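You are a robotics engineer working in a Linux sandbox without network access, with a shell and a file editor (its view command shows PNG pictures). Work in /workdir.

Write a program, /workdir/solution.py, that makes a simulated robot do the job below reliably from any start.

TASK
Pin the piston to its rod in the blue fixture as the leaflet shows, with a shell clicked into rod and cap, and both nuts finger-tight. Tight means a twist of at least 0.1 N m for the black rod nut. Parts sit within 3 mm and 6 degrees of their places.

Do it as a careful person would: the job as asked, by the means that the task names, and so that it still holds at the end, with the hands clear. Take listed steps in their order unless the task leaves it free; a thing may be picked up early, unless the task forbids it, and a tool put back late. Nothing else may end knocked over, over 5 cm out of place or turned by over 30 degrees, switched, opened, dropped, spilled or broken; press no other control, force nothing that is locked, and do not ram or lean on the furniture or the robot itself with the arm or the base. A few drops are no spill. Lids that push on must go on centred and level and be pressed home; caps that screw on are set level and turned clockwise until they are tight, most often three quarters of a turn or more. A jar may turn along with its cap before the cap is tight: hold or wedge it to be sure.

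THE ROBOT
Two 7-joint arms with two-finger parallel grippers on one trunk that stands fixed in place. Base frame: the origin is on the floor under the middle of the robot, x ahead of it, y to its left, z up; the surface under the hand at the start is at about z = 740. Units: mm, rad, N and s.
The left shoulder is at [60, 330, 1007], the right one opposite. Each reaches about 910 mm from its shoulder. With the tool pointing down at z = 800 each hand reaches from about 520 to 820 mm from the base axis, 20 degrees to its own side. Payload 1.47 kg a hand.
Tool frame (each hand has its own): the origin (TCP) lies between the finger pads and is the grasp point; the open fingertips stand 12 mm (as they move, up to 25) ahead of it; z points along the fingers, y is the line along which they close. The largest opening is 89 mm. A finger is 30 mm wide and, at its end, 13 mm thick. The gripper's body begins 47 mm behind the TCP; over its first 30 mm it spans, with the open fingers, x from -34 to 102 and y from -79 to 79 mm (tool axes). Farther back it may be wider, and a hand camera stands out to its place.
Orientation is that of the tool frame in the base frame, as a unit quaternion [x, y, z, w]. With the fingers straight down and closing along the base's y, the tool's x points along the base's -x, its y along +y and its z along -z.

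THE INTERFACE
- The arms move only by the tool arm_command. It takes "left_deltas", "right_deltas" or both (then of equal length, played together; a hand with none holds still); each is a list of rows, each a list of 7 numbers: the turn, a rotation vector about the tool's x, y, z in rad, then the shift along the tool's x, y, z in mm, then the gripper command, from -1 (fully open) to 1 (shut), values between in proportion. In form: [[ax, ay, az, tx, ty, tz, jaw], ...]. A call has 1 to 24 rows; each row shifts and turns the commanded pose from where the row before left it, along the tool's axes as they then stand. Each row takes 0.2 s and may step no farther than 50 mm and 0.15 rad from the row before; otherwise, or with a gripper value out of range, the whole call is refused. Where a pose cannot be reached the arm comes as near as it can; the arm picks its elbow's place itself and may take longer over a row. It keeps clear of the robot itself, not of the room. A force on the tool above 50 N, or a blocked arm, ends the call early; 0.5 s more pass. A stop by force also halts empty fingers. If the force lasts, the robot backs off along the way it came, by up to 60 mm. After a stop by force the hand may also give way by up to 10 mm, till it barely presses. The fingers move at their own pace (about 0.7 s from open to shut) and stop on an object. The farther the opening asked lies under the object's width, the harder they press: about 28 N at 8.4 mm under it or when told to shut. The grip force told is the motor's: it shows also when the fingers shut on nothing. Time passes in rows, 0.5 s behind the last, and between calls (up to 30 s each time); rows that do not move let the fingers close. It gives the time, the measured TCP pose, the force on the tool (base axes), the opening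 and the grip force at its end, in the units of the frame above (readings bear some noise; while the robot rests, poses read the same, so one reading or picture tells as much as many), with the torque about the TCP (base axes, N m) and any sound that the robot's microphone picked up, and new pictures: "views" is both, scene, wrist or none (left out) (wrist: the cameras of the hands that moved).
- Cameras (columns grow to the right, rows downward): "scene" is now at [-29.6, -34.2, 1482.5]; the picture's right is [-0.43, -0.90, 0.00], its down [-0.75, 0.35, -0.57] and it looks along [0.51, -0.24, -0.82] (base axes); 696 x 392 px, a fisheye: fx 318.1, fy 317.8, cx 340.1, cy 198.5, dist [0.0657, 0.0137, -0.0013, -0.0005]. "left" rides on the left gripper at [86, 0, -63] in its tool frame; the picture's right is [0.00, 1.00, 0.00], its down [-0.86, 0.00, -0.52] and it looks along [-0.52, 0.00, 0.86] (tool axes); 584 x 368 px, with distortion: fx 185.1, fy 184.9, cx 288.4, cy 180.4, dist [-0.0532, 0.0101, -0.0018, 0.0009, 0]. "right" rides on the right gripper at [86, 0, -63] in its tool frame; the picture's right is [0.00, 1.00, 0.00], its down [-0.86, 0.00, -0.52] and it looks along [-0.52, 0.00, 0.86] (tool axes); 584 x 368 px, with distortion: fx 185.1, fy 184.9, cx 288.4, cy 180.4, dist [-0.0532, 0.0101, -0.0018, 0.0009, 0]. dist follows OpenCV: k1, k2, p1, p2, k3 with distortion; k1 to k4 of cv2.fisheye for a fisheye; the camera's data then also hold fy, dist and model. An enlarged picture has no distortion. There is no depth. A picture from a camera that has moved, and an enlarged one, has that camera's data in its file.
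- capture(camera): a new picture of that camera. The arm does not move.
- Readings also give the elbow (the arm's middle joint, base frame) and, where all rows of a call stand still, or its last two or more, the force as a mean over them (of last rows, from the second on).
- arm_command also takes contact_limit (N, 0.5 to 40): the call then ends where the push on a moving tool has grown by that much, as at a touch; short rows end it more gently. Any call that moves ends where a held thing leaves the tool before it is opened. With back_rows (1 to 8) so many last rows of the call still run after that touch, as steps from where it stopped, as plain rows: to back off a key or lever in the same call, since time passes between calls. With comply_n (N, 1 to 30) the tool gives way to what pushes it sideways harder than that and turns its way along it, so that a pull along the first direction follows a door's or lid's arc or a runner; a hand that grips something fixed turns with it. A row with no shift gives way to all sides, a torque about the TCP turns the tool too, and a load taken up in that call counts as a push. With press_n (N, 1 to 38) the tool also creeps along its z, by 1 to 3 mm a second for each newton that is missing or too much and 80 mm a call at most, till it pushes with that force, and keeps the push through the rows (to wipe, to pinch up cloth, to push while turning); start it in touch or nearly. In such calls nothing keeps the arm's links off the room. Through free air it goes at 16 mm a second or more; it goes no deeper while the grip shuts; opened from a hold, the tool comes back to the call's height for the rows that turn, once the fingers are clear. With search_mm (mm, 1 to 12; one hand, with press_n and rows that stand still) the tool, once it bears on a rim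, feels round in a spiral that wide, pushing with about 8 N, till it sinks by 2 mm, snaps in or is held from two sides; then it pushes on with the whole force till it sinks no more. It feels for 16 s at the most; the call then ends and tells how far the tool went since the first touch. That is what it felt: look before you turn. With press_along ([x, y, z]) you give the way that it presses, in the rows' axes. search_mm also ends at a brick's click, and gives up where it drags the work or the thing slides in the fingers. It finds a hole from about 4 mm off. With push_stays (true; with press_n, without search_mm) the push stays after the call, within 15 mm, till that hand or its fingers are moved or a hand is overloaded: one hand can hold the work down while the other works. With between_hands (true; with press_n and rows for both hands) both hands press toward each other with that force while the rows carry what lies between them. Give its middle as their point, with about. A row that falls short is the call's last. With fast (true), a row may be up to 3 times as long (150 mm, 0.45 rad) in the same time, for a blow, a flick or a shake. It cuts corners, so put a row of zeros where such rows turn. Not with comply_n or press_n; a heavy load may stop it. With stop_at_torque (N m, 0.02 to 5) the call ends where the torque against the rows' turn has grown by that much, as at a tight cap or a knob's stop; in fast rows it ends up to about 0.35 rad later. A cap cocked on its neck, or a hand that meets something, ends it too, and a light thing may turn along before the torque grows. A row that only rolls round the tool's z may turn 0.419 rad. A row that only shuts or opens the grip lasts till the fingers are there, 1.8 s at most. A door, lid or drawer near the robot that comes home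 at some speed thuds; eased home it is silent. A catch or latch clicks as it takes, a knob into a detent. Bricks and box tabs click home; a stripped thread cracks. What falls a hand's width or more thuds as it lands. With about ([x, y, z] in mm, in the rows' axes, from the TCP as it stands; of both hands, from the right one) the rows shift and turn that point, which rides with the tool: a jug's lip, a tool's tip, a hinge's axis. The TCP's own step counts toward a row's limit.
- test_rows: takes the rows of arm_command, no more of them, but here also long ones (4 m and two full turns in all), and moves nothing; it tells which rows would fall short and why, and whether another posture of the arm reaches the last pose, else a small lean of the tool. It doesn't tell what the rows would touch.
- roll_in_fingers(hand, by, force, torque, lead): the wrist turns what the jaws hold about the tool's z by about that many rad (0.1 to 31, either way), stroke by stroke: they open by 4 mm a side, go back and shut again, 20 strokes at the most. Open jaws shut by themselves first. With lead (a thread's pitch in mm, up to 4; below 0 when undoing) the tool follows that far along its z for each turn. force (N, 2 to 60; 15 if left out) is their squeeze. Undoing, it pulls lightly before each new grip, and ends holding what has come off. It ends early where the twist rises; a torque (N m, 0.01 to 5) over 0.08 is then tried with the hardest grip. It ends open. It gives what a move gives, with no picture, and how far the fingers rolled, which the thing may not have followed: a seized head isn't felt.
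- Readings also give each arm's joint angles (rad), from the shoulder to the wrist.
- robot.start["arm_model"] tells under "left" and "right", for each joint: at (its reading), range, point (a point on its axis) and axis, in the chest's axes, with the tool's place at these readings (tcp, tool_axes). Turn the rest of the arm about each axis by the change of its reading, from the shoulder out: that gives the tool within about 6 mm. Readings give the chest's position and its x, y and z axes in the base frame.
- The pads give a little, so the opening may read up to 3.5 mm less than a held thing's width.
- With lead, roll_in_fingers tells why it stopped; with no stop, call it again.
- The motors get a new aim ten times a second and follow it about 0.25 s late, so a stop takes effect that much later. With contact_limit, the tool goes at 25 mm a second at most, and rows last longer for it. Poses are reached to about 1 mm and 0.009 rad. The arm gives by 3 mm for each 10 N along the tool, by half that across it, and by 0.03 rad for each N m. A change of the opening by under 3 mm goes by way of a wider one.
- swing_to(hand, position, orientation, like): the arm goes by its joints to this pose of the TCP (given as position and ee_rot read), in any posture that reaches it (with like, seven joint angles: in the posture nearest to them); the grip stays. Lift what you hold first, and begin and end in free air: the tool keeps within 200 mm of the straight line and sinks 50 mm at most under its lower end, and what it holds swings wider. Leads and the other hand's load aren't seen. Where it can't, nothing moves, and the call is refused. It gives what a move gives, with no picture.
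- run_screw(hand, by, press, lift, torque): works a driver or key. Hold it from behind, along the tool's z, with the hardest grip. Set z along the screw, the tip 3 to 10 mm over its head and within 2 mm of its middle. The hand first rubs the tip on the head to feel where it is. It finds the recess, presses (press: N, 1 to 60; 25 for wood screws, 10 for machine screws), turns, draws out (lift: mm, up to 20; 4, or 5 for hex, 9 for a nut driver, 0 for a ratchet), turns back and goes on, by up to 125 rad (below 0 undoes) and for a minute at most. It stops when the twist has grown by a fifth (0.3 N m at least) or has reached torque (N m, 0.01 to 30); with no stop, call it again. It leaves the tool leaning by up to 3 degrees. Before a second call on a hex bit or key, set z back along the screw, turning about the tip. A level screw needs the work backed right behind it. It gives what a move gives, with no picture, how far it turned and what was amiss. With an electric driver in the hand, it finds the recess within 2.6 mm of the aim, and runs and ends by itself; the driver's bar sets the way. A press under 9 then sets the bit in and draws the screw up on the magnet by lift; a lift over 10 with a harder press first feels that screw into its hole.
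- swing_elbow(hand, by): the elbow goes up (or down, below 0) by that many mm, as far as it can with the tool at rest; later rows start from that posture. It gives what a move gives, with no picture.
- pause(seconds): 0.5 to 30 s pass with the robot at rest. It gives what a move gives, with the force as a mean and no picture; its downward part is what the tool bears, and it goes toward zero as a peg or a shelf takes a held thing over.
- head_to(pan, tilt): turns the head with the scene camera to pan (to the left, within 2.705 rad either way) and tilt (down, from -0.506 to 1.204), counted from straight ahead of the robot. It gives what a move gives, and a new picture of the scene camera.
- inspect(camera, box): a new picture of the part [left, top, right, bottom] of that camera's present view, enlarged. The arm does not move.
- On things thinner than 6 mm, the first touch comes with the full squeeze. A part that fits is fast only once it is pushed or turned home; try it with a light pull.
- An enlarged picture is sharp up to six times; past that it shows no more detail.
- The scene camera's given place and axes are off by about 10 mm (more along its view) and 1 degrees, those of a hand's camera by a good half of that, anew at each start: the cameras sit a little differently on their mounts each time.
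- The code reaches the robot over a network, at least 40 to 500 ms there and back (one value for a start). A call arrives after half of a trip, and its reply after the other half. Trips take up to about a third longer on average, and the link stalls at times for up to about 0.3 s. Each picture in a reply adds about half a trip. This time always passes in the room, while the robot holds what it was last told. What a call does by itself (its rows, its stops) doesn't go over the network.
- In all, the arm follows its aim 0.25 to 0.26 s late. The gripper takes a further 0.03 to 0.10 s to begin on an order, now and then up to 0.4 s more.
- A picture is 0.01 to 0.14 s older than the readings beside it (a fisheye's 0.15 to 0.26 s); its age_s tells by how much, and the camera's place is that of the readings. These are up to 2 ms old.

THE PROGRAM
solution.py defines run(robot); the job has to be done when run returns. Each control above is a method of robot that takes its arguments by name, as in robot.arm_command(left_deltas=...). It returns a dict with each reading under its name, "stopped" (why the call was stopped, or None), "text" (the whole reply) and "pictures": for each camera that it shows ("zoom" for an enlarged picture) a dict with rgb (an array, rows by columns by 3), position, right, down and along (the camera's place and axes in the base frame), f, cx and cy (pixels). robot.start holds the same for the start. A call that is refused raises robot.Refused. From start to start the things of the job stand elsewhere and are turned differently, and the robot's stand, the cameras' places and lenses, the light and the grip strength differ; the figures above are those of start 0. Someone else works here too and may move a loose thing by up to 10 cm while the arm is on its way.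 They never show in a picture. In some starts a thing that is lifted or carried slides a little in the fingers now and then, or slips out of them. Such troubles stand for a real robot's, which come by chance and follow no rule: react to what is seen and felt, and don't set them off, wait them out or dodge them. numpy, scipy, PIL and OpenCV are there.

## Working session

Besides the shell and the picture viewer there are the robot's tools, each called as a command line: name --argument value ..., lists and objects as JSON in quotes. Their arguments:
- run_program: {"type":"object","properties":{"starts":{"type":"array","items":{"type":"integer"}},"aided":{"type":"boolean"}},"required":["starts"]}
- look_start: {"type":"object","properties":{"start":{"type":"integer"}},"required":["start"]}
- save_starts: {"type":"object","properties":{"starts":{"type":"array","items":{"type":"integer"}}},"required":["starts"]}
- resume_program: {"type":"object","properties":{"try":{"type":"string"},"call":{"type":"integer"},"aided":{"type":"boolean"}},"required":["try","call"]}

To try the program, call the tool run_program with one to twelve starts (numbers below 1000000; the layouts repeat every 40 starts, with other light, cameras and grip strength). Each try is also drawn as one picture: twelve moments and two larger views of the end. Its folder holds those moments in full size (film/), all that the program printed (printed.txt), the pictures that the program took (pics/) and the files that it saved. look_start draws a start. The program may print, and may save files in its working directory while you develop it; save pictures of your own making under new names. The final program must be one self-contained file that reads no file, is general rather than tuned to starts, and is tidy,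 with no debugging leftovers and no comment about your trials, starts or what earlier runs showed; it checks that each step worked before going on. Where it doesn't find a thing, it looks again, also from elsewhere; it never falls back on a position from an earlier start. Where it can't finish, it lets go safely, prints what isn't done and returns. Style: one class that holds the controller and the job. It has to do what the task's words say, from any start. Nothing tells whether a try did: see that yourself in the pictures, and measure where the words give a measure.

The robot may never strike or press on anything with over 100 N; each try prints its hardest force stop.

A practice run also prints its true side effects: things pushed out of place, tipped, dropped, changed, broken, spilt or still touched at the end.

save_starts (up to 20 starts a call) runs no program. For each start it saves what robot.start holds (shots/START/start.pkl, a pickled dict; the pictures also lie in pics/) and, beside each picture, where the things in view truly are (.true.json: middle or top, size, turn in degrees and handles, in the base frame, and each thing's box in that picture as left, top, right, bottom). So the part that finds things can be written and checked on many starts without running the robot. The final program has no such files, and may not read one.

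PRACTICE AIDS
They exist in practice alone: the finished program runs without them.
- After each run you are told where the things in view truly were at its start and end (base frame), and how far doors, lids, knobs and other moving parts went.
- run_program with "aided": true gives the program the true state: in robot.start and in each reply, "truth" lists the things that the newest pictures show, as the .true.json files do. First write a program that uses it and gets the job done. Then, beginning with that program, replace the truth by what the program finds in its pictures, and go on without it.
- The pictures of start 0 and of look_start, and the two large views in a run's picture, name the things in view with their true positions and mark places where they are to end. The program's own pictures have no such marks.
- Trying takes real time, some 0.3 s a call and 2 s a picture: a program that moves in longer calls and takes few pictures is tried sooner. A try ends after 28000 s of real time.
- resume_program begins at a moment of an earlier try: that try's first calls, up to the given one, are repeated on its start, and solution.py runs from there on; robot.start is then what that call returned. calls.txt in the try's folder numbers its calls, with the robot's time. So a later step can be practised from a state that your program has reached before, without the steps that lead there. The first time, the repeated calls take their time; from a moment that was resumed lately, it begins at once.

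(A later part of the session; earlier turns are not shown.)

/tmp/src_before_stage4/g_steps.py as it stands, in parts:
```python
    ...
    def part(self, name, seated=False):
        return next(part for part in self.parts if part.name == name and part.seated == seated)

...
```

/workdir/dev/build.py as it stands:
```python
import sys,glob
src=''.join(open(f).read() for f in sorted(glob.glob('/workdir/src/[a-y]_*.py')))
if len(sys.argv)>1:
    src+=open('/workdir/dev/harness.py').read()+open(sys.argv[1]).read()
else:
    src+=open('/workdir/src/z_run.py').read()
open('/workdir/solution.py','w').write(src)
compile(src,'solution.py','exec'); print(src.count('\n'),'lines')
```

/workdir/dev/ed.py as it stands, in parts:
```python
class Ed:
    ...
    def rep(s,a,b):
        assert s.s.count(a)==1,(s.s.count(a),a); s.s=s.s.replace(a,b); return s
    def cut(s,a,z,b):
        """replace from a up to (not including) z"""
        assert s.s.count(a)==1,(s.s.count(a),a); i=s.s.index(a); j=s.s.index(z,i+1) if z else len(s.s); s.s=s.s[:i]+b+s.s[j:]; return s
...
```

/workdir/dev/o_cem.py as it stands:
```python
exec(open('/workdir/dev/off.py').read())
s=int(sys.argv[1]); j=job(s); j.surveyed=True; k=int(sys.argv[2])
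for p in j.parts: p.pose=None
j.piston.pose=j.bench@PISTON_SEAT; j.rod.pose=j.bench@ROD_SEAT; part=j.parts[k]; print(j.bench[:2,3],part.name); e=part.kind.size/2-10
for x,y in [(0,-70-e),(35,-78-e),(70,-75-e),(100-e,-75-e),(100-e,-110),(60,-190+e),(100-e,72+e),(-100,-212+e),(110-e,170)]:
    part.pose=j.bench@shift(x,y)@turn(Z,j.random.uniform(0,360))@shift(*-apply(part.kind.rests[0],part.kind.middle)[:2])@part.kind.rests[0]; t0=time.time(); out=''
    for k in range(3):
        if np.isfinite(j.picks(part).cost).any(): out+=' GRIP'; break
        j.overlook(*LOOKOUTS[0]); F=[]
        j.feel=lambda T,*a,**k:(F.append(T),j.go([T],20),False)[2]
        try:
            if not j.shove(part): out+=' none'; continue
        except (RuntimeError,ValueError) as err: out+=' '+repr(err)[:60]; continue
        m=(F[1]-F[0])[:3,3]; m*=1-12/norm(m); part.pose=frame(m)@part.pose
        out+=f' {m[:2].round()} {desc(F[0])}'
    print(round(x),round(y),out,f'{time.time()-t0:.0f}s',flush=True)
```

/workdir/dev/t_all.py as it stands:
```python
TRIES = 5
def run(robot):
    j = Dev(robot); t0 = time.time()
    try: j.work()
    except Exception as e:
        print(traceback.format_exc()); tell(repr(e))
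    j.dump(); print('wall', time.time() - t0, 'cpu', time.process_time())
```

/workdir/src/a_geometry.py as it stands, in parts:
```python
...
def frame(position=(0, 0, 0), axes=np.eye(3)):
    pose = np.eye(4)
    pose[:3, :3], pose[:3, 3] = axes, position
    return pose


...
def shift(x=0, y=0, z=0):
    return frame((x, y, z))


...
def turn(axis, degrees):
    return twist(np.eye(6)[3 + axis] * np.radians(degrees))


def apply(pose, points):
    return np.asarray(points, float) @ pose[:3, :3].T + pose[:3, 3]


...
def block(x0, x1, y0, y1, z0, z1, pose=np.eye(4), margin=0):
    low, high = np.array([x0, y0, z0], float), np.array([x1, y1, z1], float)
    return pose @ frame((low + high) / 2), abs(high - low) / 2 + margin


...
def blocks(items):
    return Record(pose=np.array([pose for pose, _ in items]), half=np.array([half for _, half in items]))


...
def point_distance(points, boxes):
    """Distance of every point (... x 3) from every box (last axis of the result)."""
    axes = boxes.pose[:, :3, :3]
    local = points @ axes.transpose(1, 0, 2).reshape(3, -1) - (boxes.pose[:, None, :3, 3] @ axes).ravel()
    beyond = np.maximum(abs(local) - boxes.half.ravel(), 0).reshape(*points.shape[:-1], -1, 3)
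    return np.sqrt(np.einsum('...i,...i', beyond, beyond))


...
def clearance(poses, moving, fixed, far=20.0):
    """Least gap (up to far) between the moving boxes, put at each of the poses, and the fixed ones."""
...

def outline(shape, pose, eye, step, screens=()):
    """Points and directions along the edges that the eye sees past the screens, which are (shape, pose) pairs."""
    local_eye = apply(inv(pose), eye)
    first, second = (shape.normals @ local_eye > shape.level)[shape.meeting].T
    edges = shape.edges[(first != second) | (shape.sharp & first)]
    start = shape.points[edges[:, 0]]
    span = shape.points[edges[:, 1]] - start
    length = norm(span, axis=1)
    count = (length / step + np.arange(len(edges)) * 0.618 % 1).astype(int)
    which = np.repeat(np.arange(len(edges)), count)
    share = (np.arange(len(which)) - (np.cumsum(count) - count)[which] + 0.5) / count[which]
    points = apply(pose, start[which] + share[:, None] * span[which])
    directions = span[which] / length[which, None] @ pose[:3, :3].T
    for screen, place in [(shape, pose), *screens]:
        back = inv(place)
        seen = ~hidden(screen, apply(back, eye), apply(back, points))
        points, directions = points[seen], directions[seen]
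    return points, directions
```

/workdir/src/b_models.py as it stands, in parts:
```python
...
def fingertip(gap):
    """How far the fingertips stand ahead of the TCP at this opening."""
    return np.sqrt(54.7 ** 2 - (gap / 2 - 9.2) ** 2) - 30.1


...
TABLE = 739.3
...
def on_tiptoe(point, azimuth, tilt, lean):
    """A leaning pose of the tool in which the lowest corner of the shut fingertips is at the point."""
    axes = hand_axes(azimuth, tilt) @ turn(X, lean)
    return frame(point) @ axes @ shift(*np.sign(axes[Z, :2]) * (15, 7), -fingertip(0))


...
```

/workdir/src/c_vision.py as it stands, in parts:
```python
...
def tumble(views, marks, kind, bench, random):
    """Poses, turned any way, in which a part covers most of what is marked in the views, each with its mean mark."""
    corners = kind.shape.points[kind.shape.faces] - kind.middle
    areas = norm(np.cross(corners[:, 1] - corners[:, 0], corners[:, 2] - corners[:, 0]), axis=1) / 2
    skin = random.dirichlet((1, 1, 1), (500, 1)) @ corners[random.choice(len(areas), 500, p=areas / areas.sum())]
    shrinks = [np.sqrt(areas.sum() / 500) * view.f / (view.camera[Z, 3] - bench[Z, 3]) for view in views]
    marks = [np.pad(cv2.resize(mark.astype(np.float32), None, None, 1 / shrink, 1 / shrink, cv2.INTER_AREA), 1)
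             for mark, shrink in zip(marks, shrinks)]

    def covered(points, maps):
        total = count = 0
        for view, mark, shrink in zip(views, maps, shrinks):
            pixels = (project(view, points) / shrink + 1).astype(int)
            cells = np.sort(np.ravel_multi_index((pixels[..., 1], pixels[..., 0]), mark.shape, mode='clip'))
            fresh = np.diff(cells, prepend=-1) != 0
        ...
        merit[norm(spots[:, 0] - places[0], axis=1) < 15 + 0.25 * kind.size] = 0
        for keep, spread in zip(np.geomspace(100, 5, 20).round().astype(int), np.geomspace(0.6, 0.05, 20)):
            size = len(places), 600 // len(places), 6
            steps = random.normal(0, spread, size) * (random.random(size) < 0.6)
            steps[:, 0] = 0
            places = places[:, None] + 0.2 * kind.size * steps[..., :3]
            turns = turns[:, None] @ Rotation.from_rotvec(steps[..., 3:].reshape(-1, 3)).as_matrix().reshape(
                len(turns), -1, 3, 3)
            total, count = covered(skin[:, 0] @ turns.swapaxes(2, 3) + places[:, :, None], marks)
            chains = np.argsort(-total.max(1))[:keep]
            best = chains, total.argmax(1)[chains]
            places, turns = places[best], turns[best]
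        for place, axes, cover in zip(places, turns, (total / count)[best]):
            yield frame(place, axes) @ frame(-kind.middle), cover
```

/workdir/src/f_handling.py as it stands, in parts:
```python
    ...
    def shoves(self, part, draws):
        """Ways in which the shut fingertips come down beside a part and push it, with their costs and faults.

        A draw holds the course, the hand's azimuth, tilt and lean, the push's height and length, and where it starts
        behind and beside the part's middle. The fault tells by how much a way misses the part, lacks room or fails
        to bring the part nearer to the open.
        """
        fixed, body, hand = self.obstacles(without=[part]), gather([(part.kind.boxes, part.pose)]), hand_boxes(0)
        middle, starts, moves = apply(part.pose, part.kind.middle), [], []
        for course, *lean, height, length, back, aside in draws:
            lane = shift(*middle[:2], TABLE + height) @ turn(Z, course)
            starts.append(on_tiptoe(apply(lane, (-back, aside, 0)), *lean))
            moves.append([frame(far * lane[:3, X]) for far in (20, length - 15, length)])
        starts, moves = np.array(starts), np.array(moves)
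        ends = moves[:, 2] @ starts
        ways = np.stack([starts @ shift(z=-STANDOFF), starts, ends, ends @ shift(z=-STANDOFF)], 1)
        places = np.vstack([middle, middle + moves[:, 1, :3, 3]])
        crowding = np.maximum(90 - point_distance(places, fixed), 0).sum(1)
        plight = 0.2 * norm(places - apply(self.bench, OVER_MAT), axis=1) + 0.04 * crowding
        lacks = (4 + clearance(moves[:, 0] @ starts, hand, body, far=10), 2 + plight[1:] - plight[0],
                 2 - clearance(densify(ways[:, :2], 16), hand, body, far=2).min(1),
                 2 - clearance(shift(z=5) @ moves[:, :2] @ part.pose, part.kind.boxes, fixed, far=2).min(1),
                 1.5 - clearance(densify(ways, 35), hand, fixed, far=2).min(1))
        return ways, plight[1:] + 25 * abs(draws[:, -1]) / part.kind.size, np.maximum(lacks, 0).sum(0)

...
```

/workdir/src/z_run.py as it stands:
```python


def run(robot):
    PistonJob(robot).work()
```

```bash
cd /workdir && sed -n 1,122p src/a_geometry.py; grep -n "^def part_kind" -A22 src/b_models.py; grep -n "^def joined" -A12 src/b_models.py
```

```text
"""Pins the piston to its rod in the blue fixture, clicks in both shells, fits the cap and tightens the nuts.

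The right arm does the work. Its camera is calibrated on the fixture and on its own fingers, parts are located by
fitting the edges of their models to enlarged pictures, and every grip and way is checked against a box model of
the bench. Poses are 4 x 4 matrices; lengths are in mm.
"""
from functools import lru_cache
from types import SimpleNamespace as Record

import cv2
import numpy as np
from numpy.linalg import inv, norm
from scipy.spatial.transform import Rotation

X, Y, Z = 0, 1, 2


# ---------------------------------------------------------------- poses

def frame(position=(0, 0, 0), axes=np.eye(3)):
    pose = np.eye(4)
    pose[:3, :3], pose[:3, 3] = axes, position
    return pose


def squared(position, axes):
    """The pose with these x, y and z axes, made exactly square."""
    return frame(position, Rotation.from_matrix(np.transpose(axes)).as_matrix())


def shift(x=0, y=0, z=0):
    return frame((x, y, z))


def twist(step):
    return frame(step[:3], Rotation.from_rotvec(step[3:]).as_matrix())


def untwist(pose):
    return np.r_[pose[:3, 3], Rotation.from_matrix(pose[:3, :3]).as_rotvec()]


def compound(step, pose):
    """The pose shifted, and turned about its own origin, by a step that is given in the outer axes."""
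    return frame(pose[:3, 3] + step[:3], twist(step)[:3, :3] @ pose[:3, :3])


def turn(axis, degrees):
    return twist(np.eye(6)[3 + axis] * np.radians(degrees))


def apply(pose, points):
    return np.asarray(points, float) @ pose[:3, :3].T + pose[:3, 3]


def offset(a, b):
    """Distance in mm and angle in degrees between two poses."""
    step = untwist(inv(a) @ b)
    return norm(step[:3]), np.degrees(norm(step[3:]))


def hand_axes(azimuth, tilt):
    """Tool pointing down with its camera toward the azimuth, then tilted to point that way."""
    return turn(Z, azimuth) @ turn(Y, -tilt) @ turn(X, 180)


def densify(ways, step, angle=0.12):
    """Fills ways (count x corners x 4 x 4) with poses no farther apart than step and angle."""
    poses = [ways[:, 0]]
    for a, b in zip(ways.swapaxes(0, 1)[:-1], ways.swapaxes(0, 1)[1:]):
        slide = b[:, :3, 3] - a[:, :3, 3]
        spin = Rotation.from_matrix(a[:, :3, :3].swapaxes(1, 2) @ b[:, :3, :3]).as_rotvec()
        count = int(max(norm(slide, axis=1).max() / step, norm(spin, axis=1).max() / angle)) + 1
        for share in np.arange(1, count + 1) / count:
            pose = a.copy()
            pose[:, :3, :3] = a[:, :3, :3] @ Rotation.from_rotvec(share * spin).as_matrix()
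            pose[:, :3, 3] += share * slide
            poses.append(pose)
    return np.stack(poses, 1)


# ---------------------------------------------------------------- boxes, for keeping clear of things

def block(x0, x1, y0, y1, z0, z1, pose=np.eye(4), margin=0):
    low, high = np.array([x0, y0, z0], float), np.array([x1, y1, z1], float)
    return pose @ frame((low + high) / 2), abs(high - low) / 2 + margin


def block_pair(x0, x1, y0, y1, z0, z1, margin=0):
    return [block(x0, x1, side * y0, side * y1, z0, z1, margin=margin) for side in (1, -1)]


def blocks(items):
    return Record(pose=np.array([pose for pose, _ in items]), half=np.array([half for _, half in items]))


def gather(placed):
    """One set of boxes from (boxes, pose) pairs."""
    return Record(pose=np.concatenate([pose @ boxes.pose for boxes, pose in placed]),
                  half=np.concatenate([boxes.half for boxes, _ in placed]))


def point_distance(points, boxes):
    """Distance of every point (... x 3) from every box (last axis of the result)."""
    axes = boxes.pose[:, :3, :3]
    local = points @ axes.transpose(1, 0, 2).reshape(3, -1) - (boxes.pose[:, None, :3, 3] @ axes).ravel()
    beyond = np.maximum(abs(local) - boxes.half.ravel(), 0).reshape(*points.shape[:-1], -1, 3)
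    return np.sqrt(np.einsum('...i,...i', beyond, beyond))


def separation(pose_a, half_a, pose_b, half_b):
    """Widest gap between paired boxes along any separating axis; negative where they overlap."""
    axes_a = pose_a[:, :3, :3].swapaxes(1, 2)
    rotation = axes_a @ pose_b[:, :3, :3]
    centre = (axes_a @ (pose_b[:, :3, 3] - pose_a[:, :3, 3])[..., None])
    own, other = np.broadcast_to(np.eye(3), rotation.shape), rotation.swapaxes(1, 2)
    axes = np.concatenate([own, other, np.cross(own[:, :, None], other[:, None]).reshape(-1, 9, 3)], 1)
    length = norm(axes, axis=2)
    gaps = (abs(axes @ centre) - abs(axes) @ half_a[..., None] - abs(axes @ rotation) @ half_b[..., None])[..., 0]
    return np.where(length > 1e-3, gaps / np.maximum(length, 1e-3), -np.inf).max(1)


122:def part_kind(pieces, boxes, rests, offered, falls=(), symmetry=(0, 180), colour='steel', spots=4):
123-    """A kind of part, with those of the offered grips for which the hand stays clear of the part itself.
124-
125-    rests are the ways in which it can be laid down, the right one first; falls are others in which it may land.
126-    """
127-    boxes = blocks(boxes)
128-    fitting = [grip for grip in offered
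129-               if clearance(grip.pose @ np.array([shift(z=-back) for back in (0, 20, 40)]),
130-                            hand_boxes(grip.opening), boxes).min() > 1]
131-    shape = mesh(pieces)
132-    low, high = shape.points.min(0), shape.points.max(0)
133-    return Record(shape=shape, boxes=boxes, grips=fitting, symmetry=np.array([turn(Z, a) for a in symmetry]),
134-                  rests=[resting(shape, rest) for rest in rests], falls=[resting(shape, fall) for fall in falls],
135-                  middle=(low + high) / 2, size=norm(high - low), colour=colour, spots=spots)
136-
137-
138-def joined(kind, other, pose):
139-    """The kind of part that results when another is fixed to it in that pose."""
140-    shape = mesh([(kind.shape.points, kind.shape.faces), (apply(pose, other.shape.points), other.shape.faces)])
141-    boxes = gather([(kind.boxes, np.eye(4)), (other.boxes, pose)])
142-    return Record(**{**vars(kind), 'shape': shape, 'boxes': boxes, 'colour': 'both'})
143-
144-
138:def joined(kind, other, pose):
139-    """The kind of part that results when another is fixed to it in that pose."""
140-    shape = mesh([(kind.shape.points, kind.shape.faces), (apply(pose, other.shape.points), other.shape.faces)])
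141-    boxes = gather([(kind.boxes, np.eye(4)), (other.boxes, pose)])
142-    return Record(**{**vars(kind), 'shape': shape, 'boxes': boxes, 'colour': 'both'})
143-
144-
145-def right_side_up(kind, pose):
146-    return pose[Z, :3] @ kind.rests[0][Z, :3] > 0.9
147-
148-
149-def headings(kind, rest, step):
150-    """The turns about the vertical that give a part, resting this way, all of its different poses."""
```

```bash
cd /workdir && python3 - <<'E'
exec(open('/workdir/dev/ed.py').read())
with Ed('c_vision.py') as e:
    e.cut('''    corners = kind.shape.points[kind.shape.faces] - kind.middle
''','''    marks = [np.pad(cv2.resize(''','''    skin, area = strewn(kind.shape, 500, random)
    shrinks = [np.sqrt(area / 500) * view.f / (view.camera[Z, 3] - bench[Z, 3]) for view in views]
''')
    e.rep("covered(skin[:, 0] @ turns.swapaxes(2, 3) + places[:, :, None], marks)","covered((skin - kind.middle) @ turns.swapaxes(2, 3) + places[:, :, None], marks)")
with Ed('a_geometry.py') as e:
    i=e.s.index('def outline(')
    e.s=e.s[:i]+'''def strewn(shape, count, random):
    """So many points strewn evenly over a shape, and its area."""
    corners = shape.points[shape.faces]
    areas = norm(np.cross(corners[:, 1] - corners[:, 0], corners[:, 2] - corners[:, 0]), axis=1) / 2
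    picked = corners[random.choice(len(areas), count, p=areas / areas.sum())]
    return (random.dirichlet((1, 1, 1), (count, 1)) @ picked)[:, 0], areas.sum()


'''+e.s[i:]
with Ed('f_handling.py') as e:
    e.cut('''        middle, starts, moves = apply(part.pose, part.kind.middle), [], []''','''        starts, moves = np.array(starts)''','''        middle, starts, moves, misses = apply(part.pose, part.kind.middle), [], [], []
        skin = apply(part.pose, strewn(part.kind.shape, 250, self.random)[0])
        tips = blocks([block(-14, 14, -6, 6, fingertip(0) - 40, fingertip(0) - 1)])
        for course, *lean, height, length, back, aside in draws:
            lane = shift(*middle[:2], TABLE + height) @ turn(Z, course)
            starts.append(on_tiptoe(apply(lane, (-back, aside, 0)), *lean))
            moves.append([frame(far * lane[:3, X]) for far in (20, length - 15, length)])
            met = apply(inv(starts[-1]), skin - np.outer((10, 17, 24), lane[:3, X])[:, None])
            gaps = point_distance(met, tips).min((0, 2))
            across = (skin[gaps == gaps.min()] - middle) @ lane[:3, Y]
            misses.append((gaps.min(), max(across.min(), -across.max(), -3)))
''')
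    e.rep("starts, moves = np.array(starts), np.array(moves)","starts, moves, (miss, off_centre) = np.array(starts), np.array(moves), np.transpose(misses)")
    e.rep("lacks = (4 + clearance(moves[:, 0] @ starts, hand, body, far=10), 2 + plight[1:] - plight[0],","lacks = (miss, 2 + plight[1:] - plight[0],")
    e.rep("return ways, plight[1:] + 25 * abs(draws[:, -1]) / part.kind.size, np.maximum(lacks, 0).sum(0)","return ways, plight[1:] + 40 * off_centre / part.kind.size, np.maximum(lacks, 0).sum(0)")
E
(OMP_NUM_THREADS=1 timeout 550 python3 dev/o_cem.py 20 6 > /tmp/o1.txt 2>&1 &  OMP_NUM_THREADS=1 timeout 550 python3 dev/o_cem.py 30 4 > /tmp/o2.txt 2>&1; wait); cat /tmp/o1.txt /tmp/o2.txt; W=170 bash dev/seg.sh 038_start109 1 900 | grep -A22 -m3 "SHOVE shell" | grep -v swing | tail -22
```

```text
[ 650.  -271.5] nut
0 -73  [-44. -22.] t45a12U GRIP 25s
35 -81  [-47.  -9.] t17a25U GRIP 24s
70 -78  none none none 57s
97 -78  none none none 59s
97 -110  none none none 61s
60 -187  GRIP 0s
97 75  [-1. 56.] t28a-71U GRIP 22s
-100 -209  GRIP 0s
107 170  [  0. -46.] t47a-15U none none 60s
[ 600.  -421.5] shell
0 -86  GRIP 0s
35 -94  [-56.  -9.] t23a15U GRIP 24s
70 -91  [-17. -19.] t14a33D GRIP 21s
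84 -91  none none none 63s
84 -110  none none none 55s
60 -174  [-40.  -8.] t33a-20U [-56.   9.] t35a-34D GRIP 42s
84 88  [-35.  43.] t32a-60D GRIP 21s
-100 -196  [-46.  24.] t28a-88D GRIP 21s
94 170  [  1. -38.] t27a4D [-13. -31.] t36a7U [-19.  27.] t32a-59D 59s
 [330] t720 arm_c n1 at [-129.17 31.91 346.66] F[0.3 0.6 -0.8] M[0.02 0.01 -0.02] gap 0.1 
 [331] t723 arm_c n7 at [5.27 -61.06 207.26] F[-0.1 0.3 -0.3] M[0.02 0.02 -0.01] gap 0.1 
 [332] t725 arm_c n4 at [49.55 -105.07 90.36] F[0.8 0.9 -1.2] M[0.02 -0.06 -0.05] gap 0.1 
 [333] t727 arm_c n3 at [62.56 -102.61 66.36] F[0. 0.1 0.3] M[0.02 0. 0.] gap 0.1 
 [334] t728 arm_c n1 at [65.37 -100.52 65.36] F[-0.2 -0.2 -0.2] M[-0.01 0.02 -0.02] gap 0.1 
 [335] t730 arm_c n1 at [66.27 -100.52 62.96] F[0.2 -0.2 -0.1] M[0.02 0. -0.02] gap 0.1 
 glide err [-0.05 -0.2 0.64 0.3 0.05 -0.25]
 [336] t732 arm_c n9 {lim 4} at [85.68 -94.77 31.86] F[0.3 0.2 0.] M[-0.02 0.01 -0.01] gap 0.1 
 [337] t737 arm_c n17 {lim 15} at [17.67 -98.68 32.36] F[1.2 0.7 0.3] M[0.03 0. 0.] gap 0.1 
 [338] t739 arm_c n5 at [-17.74 -103.89 89.75] F[0. 0.3 0.8] M[-0.03 0.02 -0.06] gap 0.1 
SHOVED True 16s
 [339] t741 arm_c n4 at [-56.22 -59.59 186.66] F[-0.9 0.1 0.5] M[-0.02 0. -0.01] gap 0.1 
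 [340] t743 arm_c n7 at [-127.18 30.3 349.66] F[0.8 -0.3 -0.7] M[-0.04 -0.02 0.01] gap 0.1 
 [341] t745 arm_c n1 at [-126.88 30.1 349.36] F[-0.5 0.2 -0.7] M[-0.01 -0.02 -0.01] gap 88.6 
>> survey piston[-130. -7. 25.] rod[13. 120. 10.] cap[-155. 130. 14.] pin[-140. -100. 28.] shell[53. -87. 11.] shell[-238. 208. 11.] nut[-156. 100. 5.] nut[-24. -140. 5.]
>> plan shell None 0.7s
>> plan shell None 0.6s
SHOVE shell [53.34 -87.47 21.62 -0. -0. 137.55]
 [347] t769 arm_c n1 at [-126.87 30.1 349.41] F[-0.5 -0.1 0.5] M[-0.01 0.01 -0.02] gap 0.0 
 [348] t772 arm_c n10 at [36.33 -81.34 132.11] F[-0.4 -0.5 -0.2] M[0.01 -0.03 0.] gap 0.0 
 [349] t774 arm_c n2 at [54.57 -102.69 86.61] F[-0.4 -0.2 0.] M[0.03 0. -0.01] gap 0.0 
 [350] t775 arm_c n2 at [64.18 -100.71 67.61] F[-0.1 0.8 -1.2] M[-0.04 0.01 -0.02] gap 0.0 
```

```bash
cd /workdir && OMP_NUM_THREADS=1 python3 dev/h2.py 035_start37 $(ls runs/035_start37/hunt_* | head -1 | sed -E 's/.*hunt_([0-9]+)_([0-9]+).pkl/\1 \2/') 2>&1 | head -4; python3 dev/build.py dev/t_all.py; awk 'length>120{print FILENAME": "FNR": "length}' src/*.py
```

```text
Traceback (most recent call last):
  File "/workdir/dev/h2.py", line 41, in <module>
    j,part,views,truth=hunt_case(sys.argv[1],int(sys.argv[2]),int(sys.argv[3])); print(truth); show_hunt(j,part,views)
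                                                 ~~~~~~~~^^^
2388 linesls: cannot access 'runs/035_start37/hunt_*': No such file or directory
```

run_program --starts '[112,113,114,115,116,117,118,119,120,121,122,123]' --aided true

```text
start 112: the program ran to its end; ended at 1158 s after 666 calls; force stops 0; side effects: none; picture: runs/039_start112/film.png
truly, at the start (base frame, mm): piston middle [400.0, -367.0, 765.0], turned -125.0 degrees; connecting rod middle [532.0, -188.0, 750.0], turned -73.0 degrees; piston pin middle [410.0, -472.0, 767.0], turned -90.0 degrees; rod cap middle [418.0, -539.0, 754.0], turned -7.0 degrees; bearing shell middle [348.0, -188.0, 750.0], turned -76.0 degrees; bearing shell middle [294.0, -205.0, 750.0], turned -109.0 degrees; black rod nut middle [321.0, -529.0, 745.0], turned -142.0 degrees; black rod nut middle [381.0, -247.0, 745.0], turned -114.0 degrees; air line plug middle [300.0, -72.0, 746.0], turned 90.0 degrees; air line plug middle [340.0, -72.0, 746.0], turned 90.0 degrees; air line plug middle [380.0, -72.0, 746.0], turned 90.0 degrees; air line plug middle [420.0, -72.0, 746.0], turned 90.0 degrees; air line plug middle [460.0, -72.0, 746.0], turned 90.0 degrees
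truly, at the end (base frame, mm): piston middle [550.0, -372.0, 769.0], turned 90.0 degrees; connecting rod middle [550.0, -372.0, 847.0], turned -91.0 degrees; piston pin middle [549.0, -372.0, 771.0], turned 89.0 degrees; rod cap middle [550.0, -372.0, 908.0], turned -91.0 degrees; bearing shell middle [550.0, -372.0, 904.0], turned 90.0 degrees; bearing shell middle [550.0, -372.0, 883.0], turned -91.0 degrees; black rod nut middle [549.0, -404.0, 926.0], turned 128.0 degrees; black rod nut middle [550.0, -340.0, 926.0], turned -172.0 degrees; valve bridge middle [415.0, 430.0, 748.0], turned -86.0 degrees; valve bridge middle [415.0, 480.0, 748.0], turned -94.0 degrees; black valve spring middle [385.0, 562.0, 761.0], turned 60.0 degrees; piston and rod leaflet middle [780.0, -368.0, 953.0], turned -90.0 degrees; rocker shaft middle [565.0, 410.0, 753.0], turned -90.0 degrees; black valve spring middle [385.0, 619.0, 761.0], turned 10.0 degrees; air line plug middle [420.0, -72.0, 746.0], turned 90.0 degrees; air line plug middle [380.0, -72.0, 746.0], turned 90.0 degrees

start 113: the program ran to its end; ended at 1158 s after 550 calls; force stops 0; side effects: none; picture: runs/039_start113/film.png
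truly, at the start (base frame, mm): piston middle [445.0, -322.0, 765.0], turned -98.0 degrees; connecting rod middle [492.0, -163.0, 750.0], turned -86.0 degrees; piston pin middle [460.0, -421.0, 767.0], turned -90.0 degrees; rod cap middle [373.0, -449.0, 754.0], turned -113.0 degrees; bearing shell middle [468.0, -79.0, 750.0], turned -62.0 degrees; bearing shell middle [345.0, -206.0, 750.0], turned -104.0 degrees; black rod nut middle [364.0, -265.0, 745.0], turned 139.0 degrees; black rod nut middle [516.0, -449.0, 745.0], turned -8.0 degrees; air line plug middle [390.0, -22.0, 746.0], turned 90.0 degrees; air line plug middle [350.0, -22.0, 746.0], turned 90.0 degrees; air line plug middle [430.0, -22.0, 746.0], turned 90.0 degrees; air line plug middle [470.0, -22.0, 746.0], turned 90.0 degrees; air line plug middle [510.0, -22.0, 746.0], turned 90.0 degrees
truly, at the end (base frame, mm): piston middle [600.0, -322.0, 769.0], turned -90.0 degrees; connecting rod middle [600.0, -323.0, 847.0], turned -91.0 degrees; piston pin middle [601.0, -322.0, 772.0], turned 90.0 degrees; rod cap middle [600.0, -324.0, 908.0], turned 89.0 degrees; bearing shell middle [600.0, -324.0, 904.0], turned 89.0 degrees; bearing shell middle [600.0, -323.0, 883.0], turned -91.0 degrees; black rod nut middle [601.0, -291.0, 926.0], turned 127.0 degrees; black rod nut middle [600.0, -355.0, 926.0], turned -53.0 degrees; valve bridge middle [465.0, 480.0, 748.0], turned -86.0 degrees; valve bridge middle [465.0, 530.0, 748.0], turned -94.0 degrees; piston and rod leaflet middle [827.0, -306.0, 953.0], turned -90.0 degrees; black valve spring middle [435.0, 612.0, 761.0], turned 60.0 degrees; air line plug middle [470.0, -22.0, 746.0], turned 90.0 degrees; air line plug middle [510.0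, -22.0, 746.0], turned 90.0 degrees; air line plug middle [430.0, -22.0, 746.0], turned 90.0 degrees; rocker shaft middle [615.0, 460.0, 753.0], turned -90.0 degrees

start 114: the program ran to its end; ended at 1059 s after 600 calls; force stops 0; side effects: none; picture: runs/039_start114/film.png
truly, at the start (base frame, mm): piston middle [414.0, -393.0, 765.0], turned 47.0 degrees; connecting rod middle [661.0, -244.0, 750.0], turned -72.0 degrees; piston pin middle [510.0, -471.0, 767.0], turned -90.0 degrees; rod cap middle [650.0, -145.0, 754.0], turned -11.0 degrees; bearing shell middle [417.0, -200.0, 750.0], turned -98.0 degrees; bearing shell middle [470.0, -226.0, 750.0], turned -81.0 degrees; black rod nut middle [507.0, -176.0, 745.0], turned 45.0 degrees; black rod nut middle [405.0, -296.0, 745.0], turned -73.0 degrees; air line plug middle [480.0, -72.0, 746.0], turned 90.0 degrees; air line plug middle [440.0, -72.0, 746.0], turned 90.0 degrees; air line plug middle [520.0, -72.0, 746.0], turned 90.0 degrees; air line plug middle [400.0, -72.0, 746.0], turned 90.0 degrees; air line plug middle [560.0, -72.0, 746.0], turned 90.0 degrees; air line chart middle [877.0, 97.0, 953.0], turned -90.0 degrees
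truly, at the end (base frame, mm): piston middle [650.0, -372.0, 769.0], turned 89.0 degrees; connecting rod middle [650.0, -371.0, 847.0], turned -91.0 degrees; piston pin middle [649.0, -372.0, 771.0], turned -91.0 degrees; rod cap middle [651.0, -372.0, 908.0], turned -91.0 degrees; bearing shell middle [650.0, -371.0, 883.0], turned -91.0 degrees; bearing shell middle [651.0, -372.0, 904.0], turned -91.0 degrees; black rod nut middle [651.0, -339.0, 926.0], turned 8.0 degrees; black rod nut middle [650.0, -403.0, 926.0], turned -112.0 degrees; valve bridge middle [515.0, 430.0, 748.0], turned -86.0 degrees; valve bridge middle [515.0, 480.0, 748.0], turned -94.0 degrees; black valve spring middle [485.0, 562.0, 761.0], turned 60.0 degrees; piston and rod leaflet middle [882.0, -346.0, 953.0], turned -90.0 degrees; black valve spring middle [485.0, 619.0, 761.0], turned 10.0 degrees; air line plug middle [520.0, -72.0, 746.0], turned 90.0 degrees; air line plug middle [480.0, -72.0, 746.0], turned 90.0 degrees; air line plug middle [560.0, -72.0, 746.0], turned 90.0 degrees

start 115: the program ran to its end; ended at 1023 s after 596 calls; force stops 0; side effects: none; picture: runs/039_start115/film.png
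truly, at the start (base frame, mm): piston middle [564.0, -214.0, 766.0], turned -111.0 degrees; connecting rod middle [635.0, -107.0, 750.0], turned -91.0 degrees; piston pin middle [510.0, -372.0, 767.0], turned -90.0 degrees; rod cap middle [587.0, -31.0, 754.0], turned -1.0 degrees; bearing shell middle [498.0, -93.0, 750.0], turned -113.0 degrees; bearing shell middle [488.0, -301.0, 750.0], turned -116.0 degrees; black rod nut middle [584.0, -383.0, 745.0], turned -86.0 degrees; black rod nut middle [426.0, -196.0, 745.0], turned -72.0 degrees; air line plug middle [400.0, 28.0, 746.0], turned 90.0 degrees; air line plug middle [440.0, 28.0, 746.0], turned 90.0 degrees; air line plug middle [480.0, 28.0, 746.0], turned 90.0 degrees; air line plug middle [520.0, 28.0, 746.0], turned 90.0 degrees; air line plug middle [560.0, 28.0, 746.0], turned 90.0 degrees
truly, at the end (base frame, mm): piston middle [650.0, -272.0, 769.0], turned -91.0 degrees; connecting rod middle [650.0, -273.0, 847.0], turned -91.0 degrees; piston pin middle [651.0, -272.0, 771.0], turned 89.0 degrees; rod cap middle [651.0, -272.0, 908.0], turned -91.0 degrees; bearing shell middle [650.0, -273.0, 883.0], turned -91.0 degrees; bearing shell middle [651.0, -272.0, 904.0], turned -91.0 degrees; black rod nut middle [649.0, -305.0, 926.0], turned -113.0 degrees; black rod nut middle [650.0, -241.0, 926.0], turned -112.0 degrees; piston and rod leaflet middle [884.0, -257.0, 953.0], turned -89.0 degrees; valve bridge middle [515.0, 530.0, 748.0], turned -86.0 degrees; valve bridge middle [515.0, 580.0, 748.0], turned -94.0 degrees; air line plug middle [520.0, 28.0, 746.0], turned 90.0 degrees; air line plug middle [480.0, 28.0, 746.0], turned 90.0 degrees; air line plug middle [560.0, 28.0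, 746.0], turned 90.0 degrees; air line plug middle [440.0, 28.0, 746.0], turned 90.0 degrees

start 116: the program ran to its end; ended at 1410 s after 677 calls; force stops 0; side effects: none; picture: runs/039_start116/film.png
truly, at the start (base frame, mm): piston middle [514.0, -272.0, 765.0], turned 37.0 degrees; connecting rod middle [693.0, -104.0, 750.0], turned -112.0 degrees; piston pin middle [560.0, -371.0, 767.0], turned -90.0 degrees; rod cap middle [524.0, -51.0, 754.0], turned 79.0 degrees; bearing shell middle [495.0, -174.0, 750.0], turned -81.0 degrees; bearing shell middle [547.0, -135.0, 750.0], turned -104.0 degrees; black rod nut middle [615.0, -320.0, 745.0], turned 151.0 degrees; black rod nut middle [703.0, -361.0, 745.0], turned 153.0 degrees; air line plug middle [450.0, 28.0, 746.0], turned 90.0 degrees; air line plug middle [490.0, 28.0, 746.0], turned 90.0 degrees; air line plug middle [530.0, 28.0, 746.0], turned 90.0 degrees; air line plug middle [570.0, 28.0, 746.0], turned 90.0 degrees; air line plug middle [610.0, 28.0, 746.0], turned 90.0 degrees
truly, at the end (base frame, mm): piston middle [700.0, -272.0, 769.0], turned 89.0 degrees; connecting rod middle [700.0, -273.0, 847.0], turned -91.0 degrees; piston pin middle [701.0, -272.0, 772.0], turned 89.0 degrees; rod cap middle [700.0, -273.0, 908.0], turned -91.0 degrees; bearing shell middle [700.0, -273.0, 883.0], turned -91.0 degrees; bearing shell middle [700.0, -273.0, 904.0], turned 89.0 degrees; black rod nut middle [700.0, -305.0, 926.0], turned 70.0 degrees; black rod nut middle [701.0, -241.0, 926.0], turned 126.0 degrees; piston and rod leaflet middle [928.0, -246.0, 953.0], turned -92.0 degrees; valve bridge middle [565.0, 530.0, 748.0], turned -86.0 degrees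; air line plug middle [570.0, 28.0, 746.0], turned 90.0 degrees; air line plug middle [530.0, 28.0, 746.0], turned 90.0 degrees; air line plug middle [610.0, 28.0, 746.0], turned 90.0 degrees; air line plug middle [490.0, 28.0, 746.0], turned 90.0 degrees; valve bridge middle [565.0, 580.0, 748.0], turned -94.0 degrees

start 117: the program ran to its end; ended at 1267 s after 689 calls; force stops 0; side effects: none; picture: runs/039_start117/film.png
truly, at the start (base frame, mm): piston middle [485.0, -283.0, 765.0], turned -103.0 degrees; connecting rod middle [645.0, -157.0, 750.0], turned -96.0 degrees; piston pin middle [510.0, -371.0, 767.0], turned -90.0 degrees; rod cap middle [497.0, -161.0, 754.0], turned 58.0 degrees; bearing shell middle [515.0, -44.0, 750.0], turned -85.0 degrees; bearing shell middle [410.0, -152.0, 750.0], turned -85.0 degrees; black rod nut middle [709.0, -80.0, 745.0], turned -3.0 degrees; black rod nut middle [692.0, -405.0, 745.0], turned -81.0 degrees; air line plug middle [400.0, 28.0, 746.0], turned 90.0 degrees; air line plug middle [440.0, 28.0, 746.0], turned 90.0 degrees; air line plug middle [480.0, 28.0, 746.0], turned 90.0 degrees; air line plug middle [520.0, 28.0, 746.0], turned 90.0 degrees; air line plug middle [560.0, 28.0, 746.0], turned 90.0 degrees
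truly, at the end (base frame, mm): piston middle [650.0, -272.0, 769.0], turned -90.0 degrees; connecting rod middle [650.0, -271.0, 847.0], turned 89.0 degrees; piston pin middle [650.0, -271.0, 771.0], turned 89.0 degrees; rod cap middle [650.0, -271.0, 908.0], turned -91.0 degrees; bearing shell middle [650.0, -271.0, 904.0], turned 89.0 degrees; bearing shell middle [650.0, -271.0, 883.0], turned -90.0 degrees; black rod nut middle [650.0, -303.0, 926.0], turned -164.0 degrees; black rod nut middle [651.0, -239.0, 926.0], turned 68.0 degrees; piston and rod leaflet middle [877.0, -256.0, 953.0], turned -90.0 degrees; valve bridge middle [515.0, 530.0, 748.0], turned -86.0 degrees; valve bridge middle [515.0, 580.0, 748.0], turned -94.0 degrees; air line plug middle [520.0, 28.0, 746.0], turned 90.0 degrees; air line plug middle [480.0, 28.0, 746.0], turned 90.0 degrees; air line plug middle [560.0, 28.0, 746.0], turned 90.0 degrees; air line plug middle [440.0, 28.0, 746.0], turned 90.0 degrees

start 118: the program ran to its end; ended at 1326 s after 696 calls; force stops 0; side effects: none; picture: runs/039_start118/film.png
truly, at the start (base frame, mm): piston middle [461.0, -433.0, 765.0], turned 84.0 degrees; connecting rod middle [662.0, -100.0, 750.0], turned -109.0 degrees; piston pin middle [560.0, -372.0, 767.0], turned -90.0 degrees; rod cap middle [452.0, -16.0, 754.0], turned -176.0 degrees; bearing shell middle [453.0, -111.0, 750.0], turned -96.0 degrees; bearing shell middle [530.0, -303.0, 750.0], turned -115.0 degrees; black rod nut middle [479.0, -329.0, 745.0], turned 166.0 degrees; black rod nut middle [468.0, -266.0, 745.0], turned 161.0 degrees; air line plug middle [450.0, 28.0, 746.0], turned 90.0 degrees; air line plug middle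 [490.0, 28.0, 746.0], turned 90.0 degrees; air line plug middle [530.0, 28.0, 746.0], turned 90.0 degrees; air line plug middle [570.0, 28.0, 746.0], turned 90.0 degrees; air line plug middle [610.0, 28.0, 746.0], turned 90.0 degrees
truly, at the end (base frame, mm): piston middle [700.0, -272.0, 769.0], turned 89.0 degrees; connecting rod middle [700.0, -272.0, 847.0], turned -91.0 degrees; piston pin middle [701.0, -272.0, 771.0], turned 89.0 degrees; rod cap middle [700.0, -272.0, 908.0], turned 89.0 degrees; bearing shell middle [700.0, -272.0, 883.0], turned -91.0 degrees; bearing shell middle [700.0, -272.0, 904.0], turned 90.0 degrees; black rod nut middle [700.0, -240.0, 926.0], turned 129.0 degrees; black rod nut middle [699.0, -304.0, 926.0], turned 129.0 degrees; piston and rod leaflet middle [929.0, -266.0, 953.0], turned -88.0 degrees; valve bridge middle [565.0, 530.0, 748.0], turned -86.0 degrees; air line plug middle [570.0, 28.0, 746.0], turned 90.0 degrees; air line plug middle [530.0, 28.0, 746.0], turned 90.0 degrees; air line plug middle [610.0, 28.0, 746.0], turned 90.0 degrees; air line plug middle [490.0, 28.0, 746.0], turned 90.0 degrees; valve bridge middle [565.0, 580.0, 748.0], turned -94.0 degrees

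start 119: the program ran to its end; ended at 1062 s after 558 calls; force stops 0; side effects: none; picture: runs/039_start119/film.png
truly, at the start (base frame, mm): piston middle [468.0, -269.0, 765.0], turned -21.0 degrees; connecting rod middle [557.0, -134.0, 750.0], turned -79.0 degrees; piston pin middle [460.0, -422.0, 767.0], turned -90.0 degrees; rod cap middle [342.0, -322.0, 754.0], turned 115.0 degrees; bearing shell middle [397.0, -95.0, 750.0], turned -73.0 degrees; bearing shell middle [369.0, -171.0, 750.0], turned -83.0 degrees; black rod nut middle [581.0, -464.0, 745.0], turned 54.0 degrees; black rod nut middle [399.0, -360.0, 745.0], turned 65.0 degrees; air line plug middle [350.0, -22.0, 746.0], turned 90.0 degrees; air line plug middle [390.0, -22.0, 746.0], turned 90.0 degrees; air line plug middle [430.0, -22.0, 746.0], turned 90.0 degrees; air line plug middle [470.0, -22.0, 746.0], turned 90.0 degrees; air line plug middle [510.0, -22.0, 746.0], turned 90.0 degrees
truly, at the end (base frame, mm): piston middle [600.0, -322.0, 769.0], turned 90.0 degrees; connecting rod middle [600.0, -322.0, 847.0], turned -91.0 degrees; piston pin middle [601.0, -322.0, 772.0], turned 90.0 degrees; rod cap middle [599.0, -322.0, 908.0], turned 89.0 degrees; bearing shell middle [599.0, -322.0, 904.0], turned -91.0 degrees; bearing shell middle [600.0, -322.0, 883.0], turned -91.0 degrees; black rod nut middle [599.0, -354.0, 926.0], turned 8.0 degrees; black rod nut middle [600.0, -290.0, 926.0], turned 68.0 degrees; valve bridge middle [465.0, 480.0, 748.0], turned -86.0 degrees; valve bridge middle [465.0, 530.0, 748.0], turned -94.0 degrees; piston and rod leaflet middle [835.0, -313.0, 953.0], turned -90.0 degrees; black valve spring middle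 [435.0, 612.0, 761.0], turned 60.0 degrees; rocker shaft middle [615.0, 460.0, 753.0], turned -90.0 degrees; air line plug middle [470.0, -22.0, 746.0], turned 90.0 degrees; air line plug middle [430.0, -22.0, 746.0], turned 90.0 degrees; air line plug middle [510.0, -22.0, 746.0], turned 90.0 degrees

start 120: the program ran to its end; ended at 1073 s after 634 calls; force stops 0; side effects: none; picture: runs/039_start120/film.png
truly, at the start (base frame, mm): piston middle [338.0, -302.0, 765.0], turned -79.0 degrees; connecting rod middle [494.0, -71.0, 750.0], turned -96.0 degrees; piston pin middle [410.0, -372.0, 767.0], turned -90.0 degrees; rod cap middle [378.0, -176.0, 754.0], turned 71.0 degrees; bearing shell middle [361.0, -74.0, 750.0], turned -72.0 degrees; bearing shell middle [316.0, -109.0, 750.0], turned -90.0 degrees; black rod nut middle [293.0, -183.0, 745.0], turned -175.0 degrees; black rod nut middle [488.0, -158.0, 745.0], turned -92.0 degrees; air line plug middle [380.0, 28.0, 746.0], turned 90.0 degrees; air line plug middle [420.0, 28.0, 746.0], turned 90.0 degrees; air line plug middle [340.0, 28.0, 746.0], turned 90.0 degrees; air line plug middle [460.0, 28.0, 746.0], turned 90.0 degrees; air line plug middle [300.0, 28.0, 746.0], turned 90.0 degrees
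truly, at the end (base frame, mm): piston middle [550.0, -272.0, 769.0], turned 90.0 degrees; connecting rod middle [550.0, -273.0, 847.0], turned -91.0 degrees; piston pin middle [550.0, -273.0, 772.0], turned 90.0 degrees; rod cap middle [551.0, -273.0, 908.0], turned 89.0 degrees; bearing shell middle [551.0, -273.0, 904.0], turned -91.0 degrees; bearing shell middle [550.0, -273.0, 883.0], turned -91.0 degrees; black rod nut middle [550.0, -241.0, 926.0], turned 10.0 degrees; black rod nut middle [549.0, -305.0, 926.0], turned -110.0 degrees; valve bridge middle [415.0, 530.0, 748.0], turned -86.0 degrees; piston and rod leaflet middle [777.0, -256.0, 953.0], turned -90.0 degrees; valve bridge middle [415.0, 580.0, 748.0], turned -94.0 degrees; rocker shaft middle [565.0, 510.0, 753.0], turned -90.0 degrees; air line plug middle [420.0, 28.0, 746.0], turned 90.0 degrees; air line plug middle [380.0, 28.0, 746.0], turned 90.0 degrees; air line plug middle [460.0, 28.0, 746.0], turned 90.0 degrees; black valve spring middle [385.0, 662.0, 761.0], turned 60.0 degrees

start 121: the program ran to its end; ended at 1406 s after 742 calls; force stops 0; side effects: none; picture: runs/039_start121/film.png
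truly, at the start (base frame, mm): piston middle [395.0, -254.0, 765.0], turned 171.0 degrees; connecting rod middle [484.0, -70.0, 750.0], turned -76.0 degrees; piston pin middle [410.0, -372.0, 767.0], turned -90.0 degrees; rod cap middle [616.0, -192.0, 754.0], turned 164.0 degrees; bearing shell middle [346.0, -76.0, 750.0], turned -122.0 degrees; bearing shell middle [333.0, -150.0, 750.0], turned -102.0 degrees; black rod nut middle [486.0, -186.0, 745.0], turned 41.0 degrees; black rod nut middle [333.0, -430.0, 745.0], turned -74.0 degrees; air line plug middle [380.0, 28.0, 746.0], turned 90.0 degrees; air line plug middle [420.0, 28.0, 746.0], turned 90.0 degrees; air line plug middle [340.0, 28.0, 746.0], turned 90.0 degrees; air line plug middle [460.0, 28.0, 746.0], turned 90.0 degrees; air line plug middle [300.0, 28.0, 746.0], turned 90.0 degrees
truly, at the end (base frame, mm): piston middle [550.0, -271.0, 769.0], turned -90.0 degrees; connecting rod middle [550.0, -270.0, 847.0], turned -91.0 degrees; piston pin middle [550.0, -271.0, 772.0], turned 89.0 degrees; rod cap middle [551.0, -270.0, 908.0], turned 89.0 degrees; bearing shell middle [551.0, -270.0, 904.0], turned 89.0 degrees; bearing shell middle [550.0, -270.0, 883.0], turned -91.0 degrees; black rod nut middle [550.0, -302.0, 926.0], turned -111.0 degrees; black rod nut middle [551.0, -238.0, 926.0], turned 9.0 degrees; valve bridge middle [415.0, 530.0, 748.0], turned -86.0 degrees; piston and rod leaflet middle [777.0, -256.0, 953.0], turned -90.0 degrees; valve bridge middle [415.0, 580.0, 748.0], turned -94.0 degrees; rocker shaft middle [565.0, 510.0, 753.0], turned -90.0 degrees; air line plug middle [420.0, 28.0, 746.0], turned 90.0 degrees; air line plug middle [380.0, 28.0, 746.0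], turned 90.0 degrees; air line plug middle [460.0, 28.0, 746.0], turned 90.0 degrees; air line plug middle [340.0, 28.0, 746.0], turned 90.0 degrees

start 122: the program ran to its end; ended at 994 s after 499 calls; force stops 0; side effects: none; picture: runs/039_start122/film.png
truly, at the start (base frame, mm): piston middle [503.0, -314.0, 765.0], turned 179.0 degrees; connecting rod middle [594.0, -173.0, 750.0], turned -100.0 degrees; piston pin middle [460.0, -421.0, 767.0], turned -90.0 degrees; rod cap middle [424.0, -170.0, 754.0], turned 101.0 degrees; bearing shell middle [372.0, -105.0, 750.0], turned -91.0 degrees; bearing shell middle [392.0, -321.0, 750.0], turned -92.0 degrees; black rod nut middle [446.0, -80.0, 745.0], turned -129.0 degrees; black rod nut middle [355.0, -480.0, 745.0], turned 67.0 degrees; air line plug middle [390.0, -22.0, 746.0], turned 90.0 degrees; air line plug middle [430.0, -22.0, 746.0], turned 90.0 degrees; air line plug middle [350.0, -22.0, 746.0], turned 90.0 degrees; air line plug middle [470.0, -22.0, 746.0], turned 90.0 degrees; air line plug middle [510.0, -22.0, 746.0], turned 90.0 degrees
truly, at the end (base frame, mm): piston middle [600.0, -322.0, 769.0], turned -91.0 degrees; connecting rod middle [600.0, -323.0, 847.0], turned -91.0 degrees; piston pin middle [601.0, -322.0, 772.0], turned 89.0 degrees; rod cap middle [600.0, -323.0, 908.0], turned 89.0 degrees; bearing shell middle [600.0, -323.0, 904.0], turned -91.0 degrees; bearing shell middle [600.0, -323.0, 883.0], turned -91.0 degrees; black rod nut middle [601.0, -291.0, 926.0], turned -170.0 degrees; black rod nut middle [600.0, -355.0, 926.0], turned -51.0 degrees; valve bridge middle [465.0, 480.0, 748.0], turned -86.0 degrees; valve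 bridge middle [465.0, 530.0, 748.0], turned -94.0 degrees; piston and rod leaflet middle [833.0, -307.0, 953.0], turned -92.0 degrees; black valve spring middle [435.0, 612.0, 761.0], turned 60.0 degrees; rocker shaft middle [615.0, 460.0, 753.0], turned -90.0 degrees; air line plug middle [470.0, -22.0, 746.0], turned 90.0 degrees; air line plug middle [430.0, -22.0, 746.0], turned 90.0 degrees; air line plug middle [510.0, -22.0, 746.0], turned 90.0 degrees

start 123: the program ran to its end; ended at 1173 s after 575 calls; force stops 0; side effects: none; picture: runs/039_start123/film.png
truly, at the start (base frame, mm): piston middle [457.0, -323.0, 765.0], turned 52.0 degrees; connecting rod middle [572.0, -133.0, 750.0], turned -118.0 degrees; piston pin middle [460.0, -422.0, 767.0], turned -90.0 degrees; rod cap middle [441.0, -211.0, 754.0], turned -98.0 degrees; bearing shell middle [380.0, -156.0, 750.0], turned -108.0 degrees; bearing shell middle [381.0, -273.0, 750.0], turned -95.0 degrees; black rod nut middle [330.0, -258.0, 745.0], turned -8.0 degrees; black rod nut middle [371.0, -393.0, 745.0], turned 122.0 degrees; air line plug middle [470.0, -22.0, 746.0], turned 90.0 degrees; air line plug middle [430.0, -22.0, 746.0], turned 90.0 degrees; air line plug middle [510.0, -22.0, 746.0], turned 90.0 degrees; air line plug middle [390.0, -22.0, 746.0], turned 90.0 degrees; air line plug middle [350.0, -22.0, 746.0], turned 90.0 degrees; air line chart middle [827.0, 147.0, 953.0], turned -90.0 degrees
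truly, at the end (base frame, mm): piston middle [600.0, -322.0, 769.0], turned 90.0 degrees; connecting rod middle [600.0, -322.0, 847.0], turned -91.0 degrees; piston pin middle [600.0, -322.0, 771.0], turned 90.0 degrees; rod cap middle [601.0, -322.0, 908.0], turned 89.0 degrees; bearing shell middle [600.0, -322.0, 883.0], turned -91.0 degrees; bearing shell middle [601.0, -322.0, 904.0], turned 89.0 degrees; black rod nut middle [600.0, -290.0, 926.0], turned -53.0 degrees; black rod nut middle [599.0, -354.0, 926.0], turned 128.0 degrees; valve bridge middle [465.0, 480.0, 748.0], turned -86.0 degrees; valve bridge middle [465.0, 530.0, 748.0], turned -94.0 degrees; piston and rod leaflet middle [828.0, -312.0, 953.0], turned -90.0 degrees; black valve spring middle [435.0, 612.0, 761.0], turned 60.0 degrees; air line plug middle [470.0, -22.0, 746.0], turned 90.0 degrees; air line plug middle [430.0, -22.0, 746.0], turned 90.0 degrees; air line plug middle [510.0, -22.0, 746.0], turned 90.0 degrees; rocker shaft middle [615.0, 460.0, 753.0], turned -90.0 degrees
```

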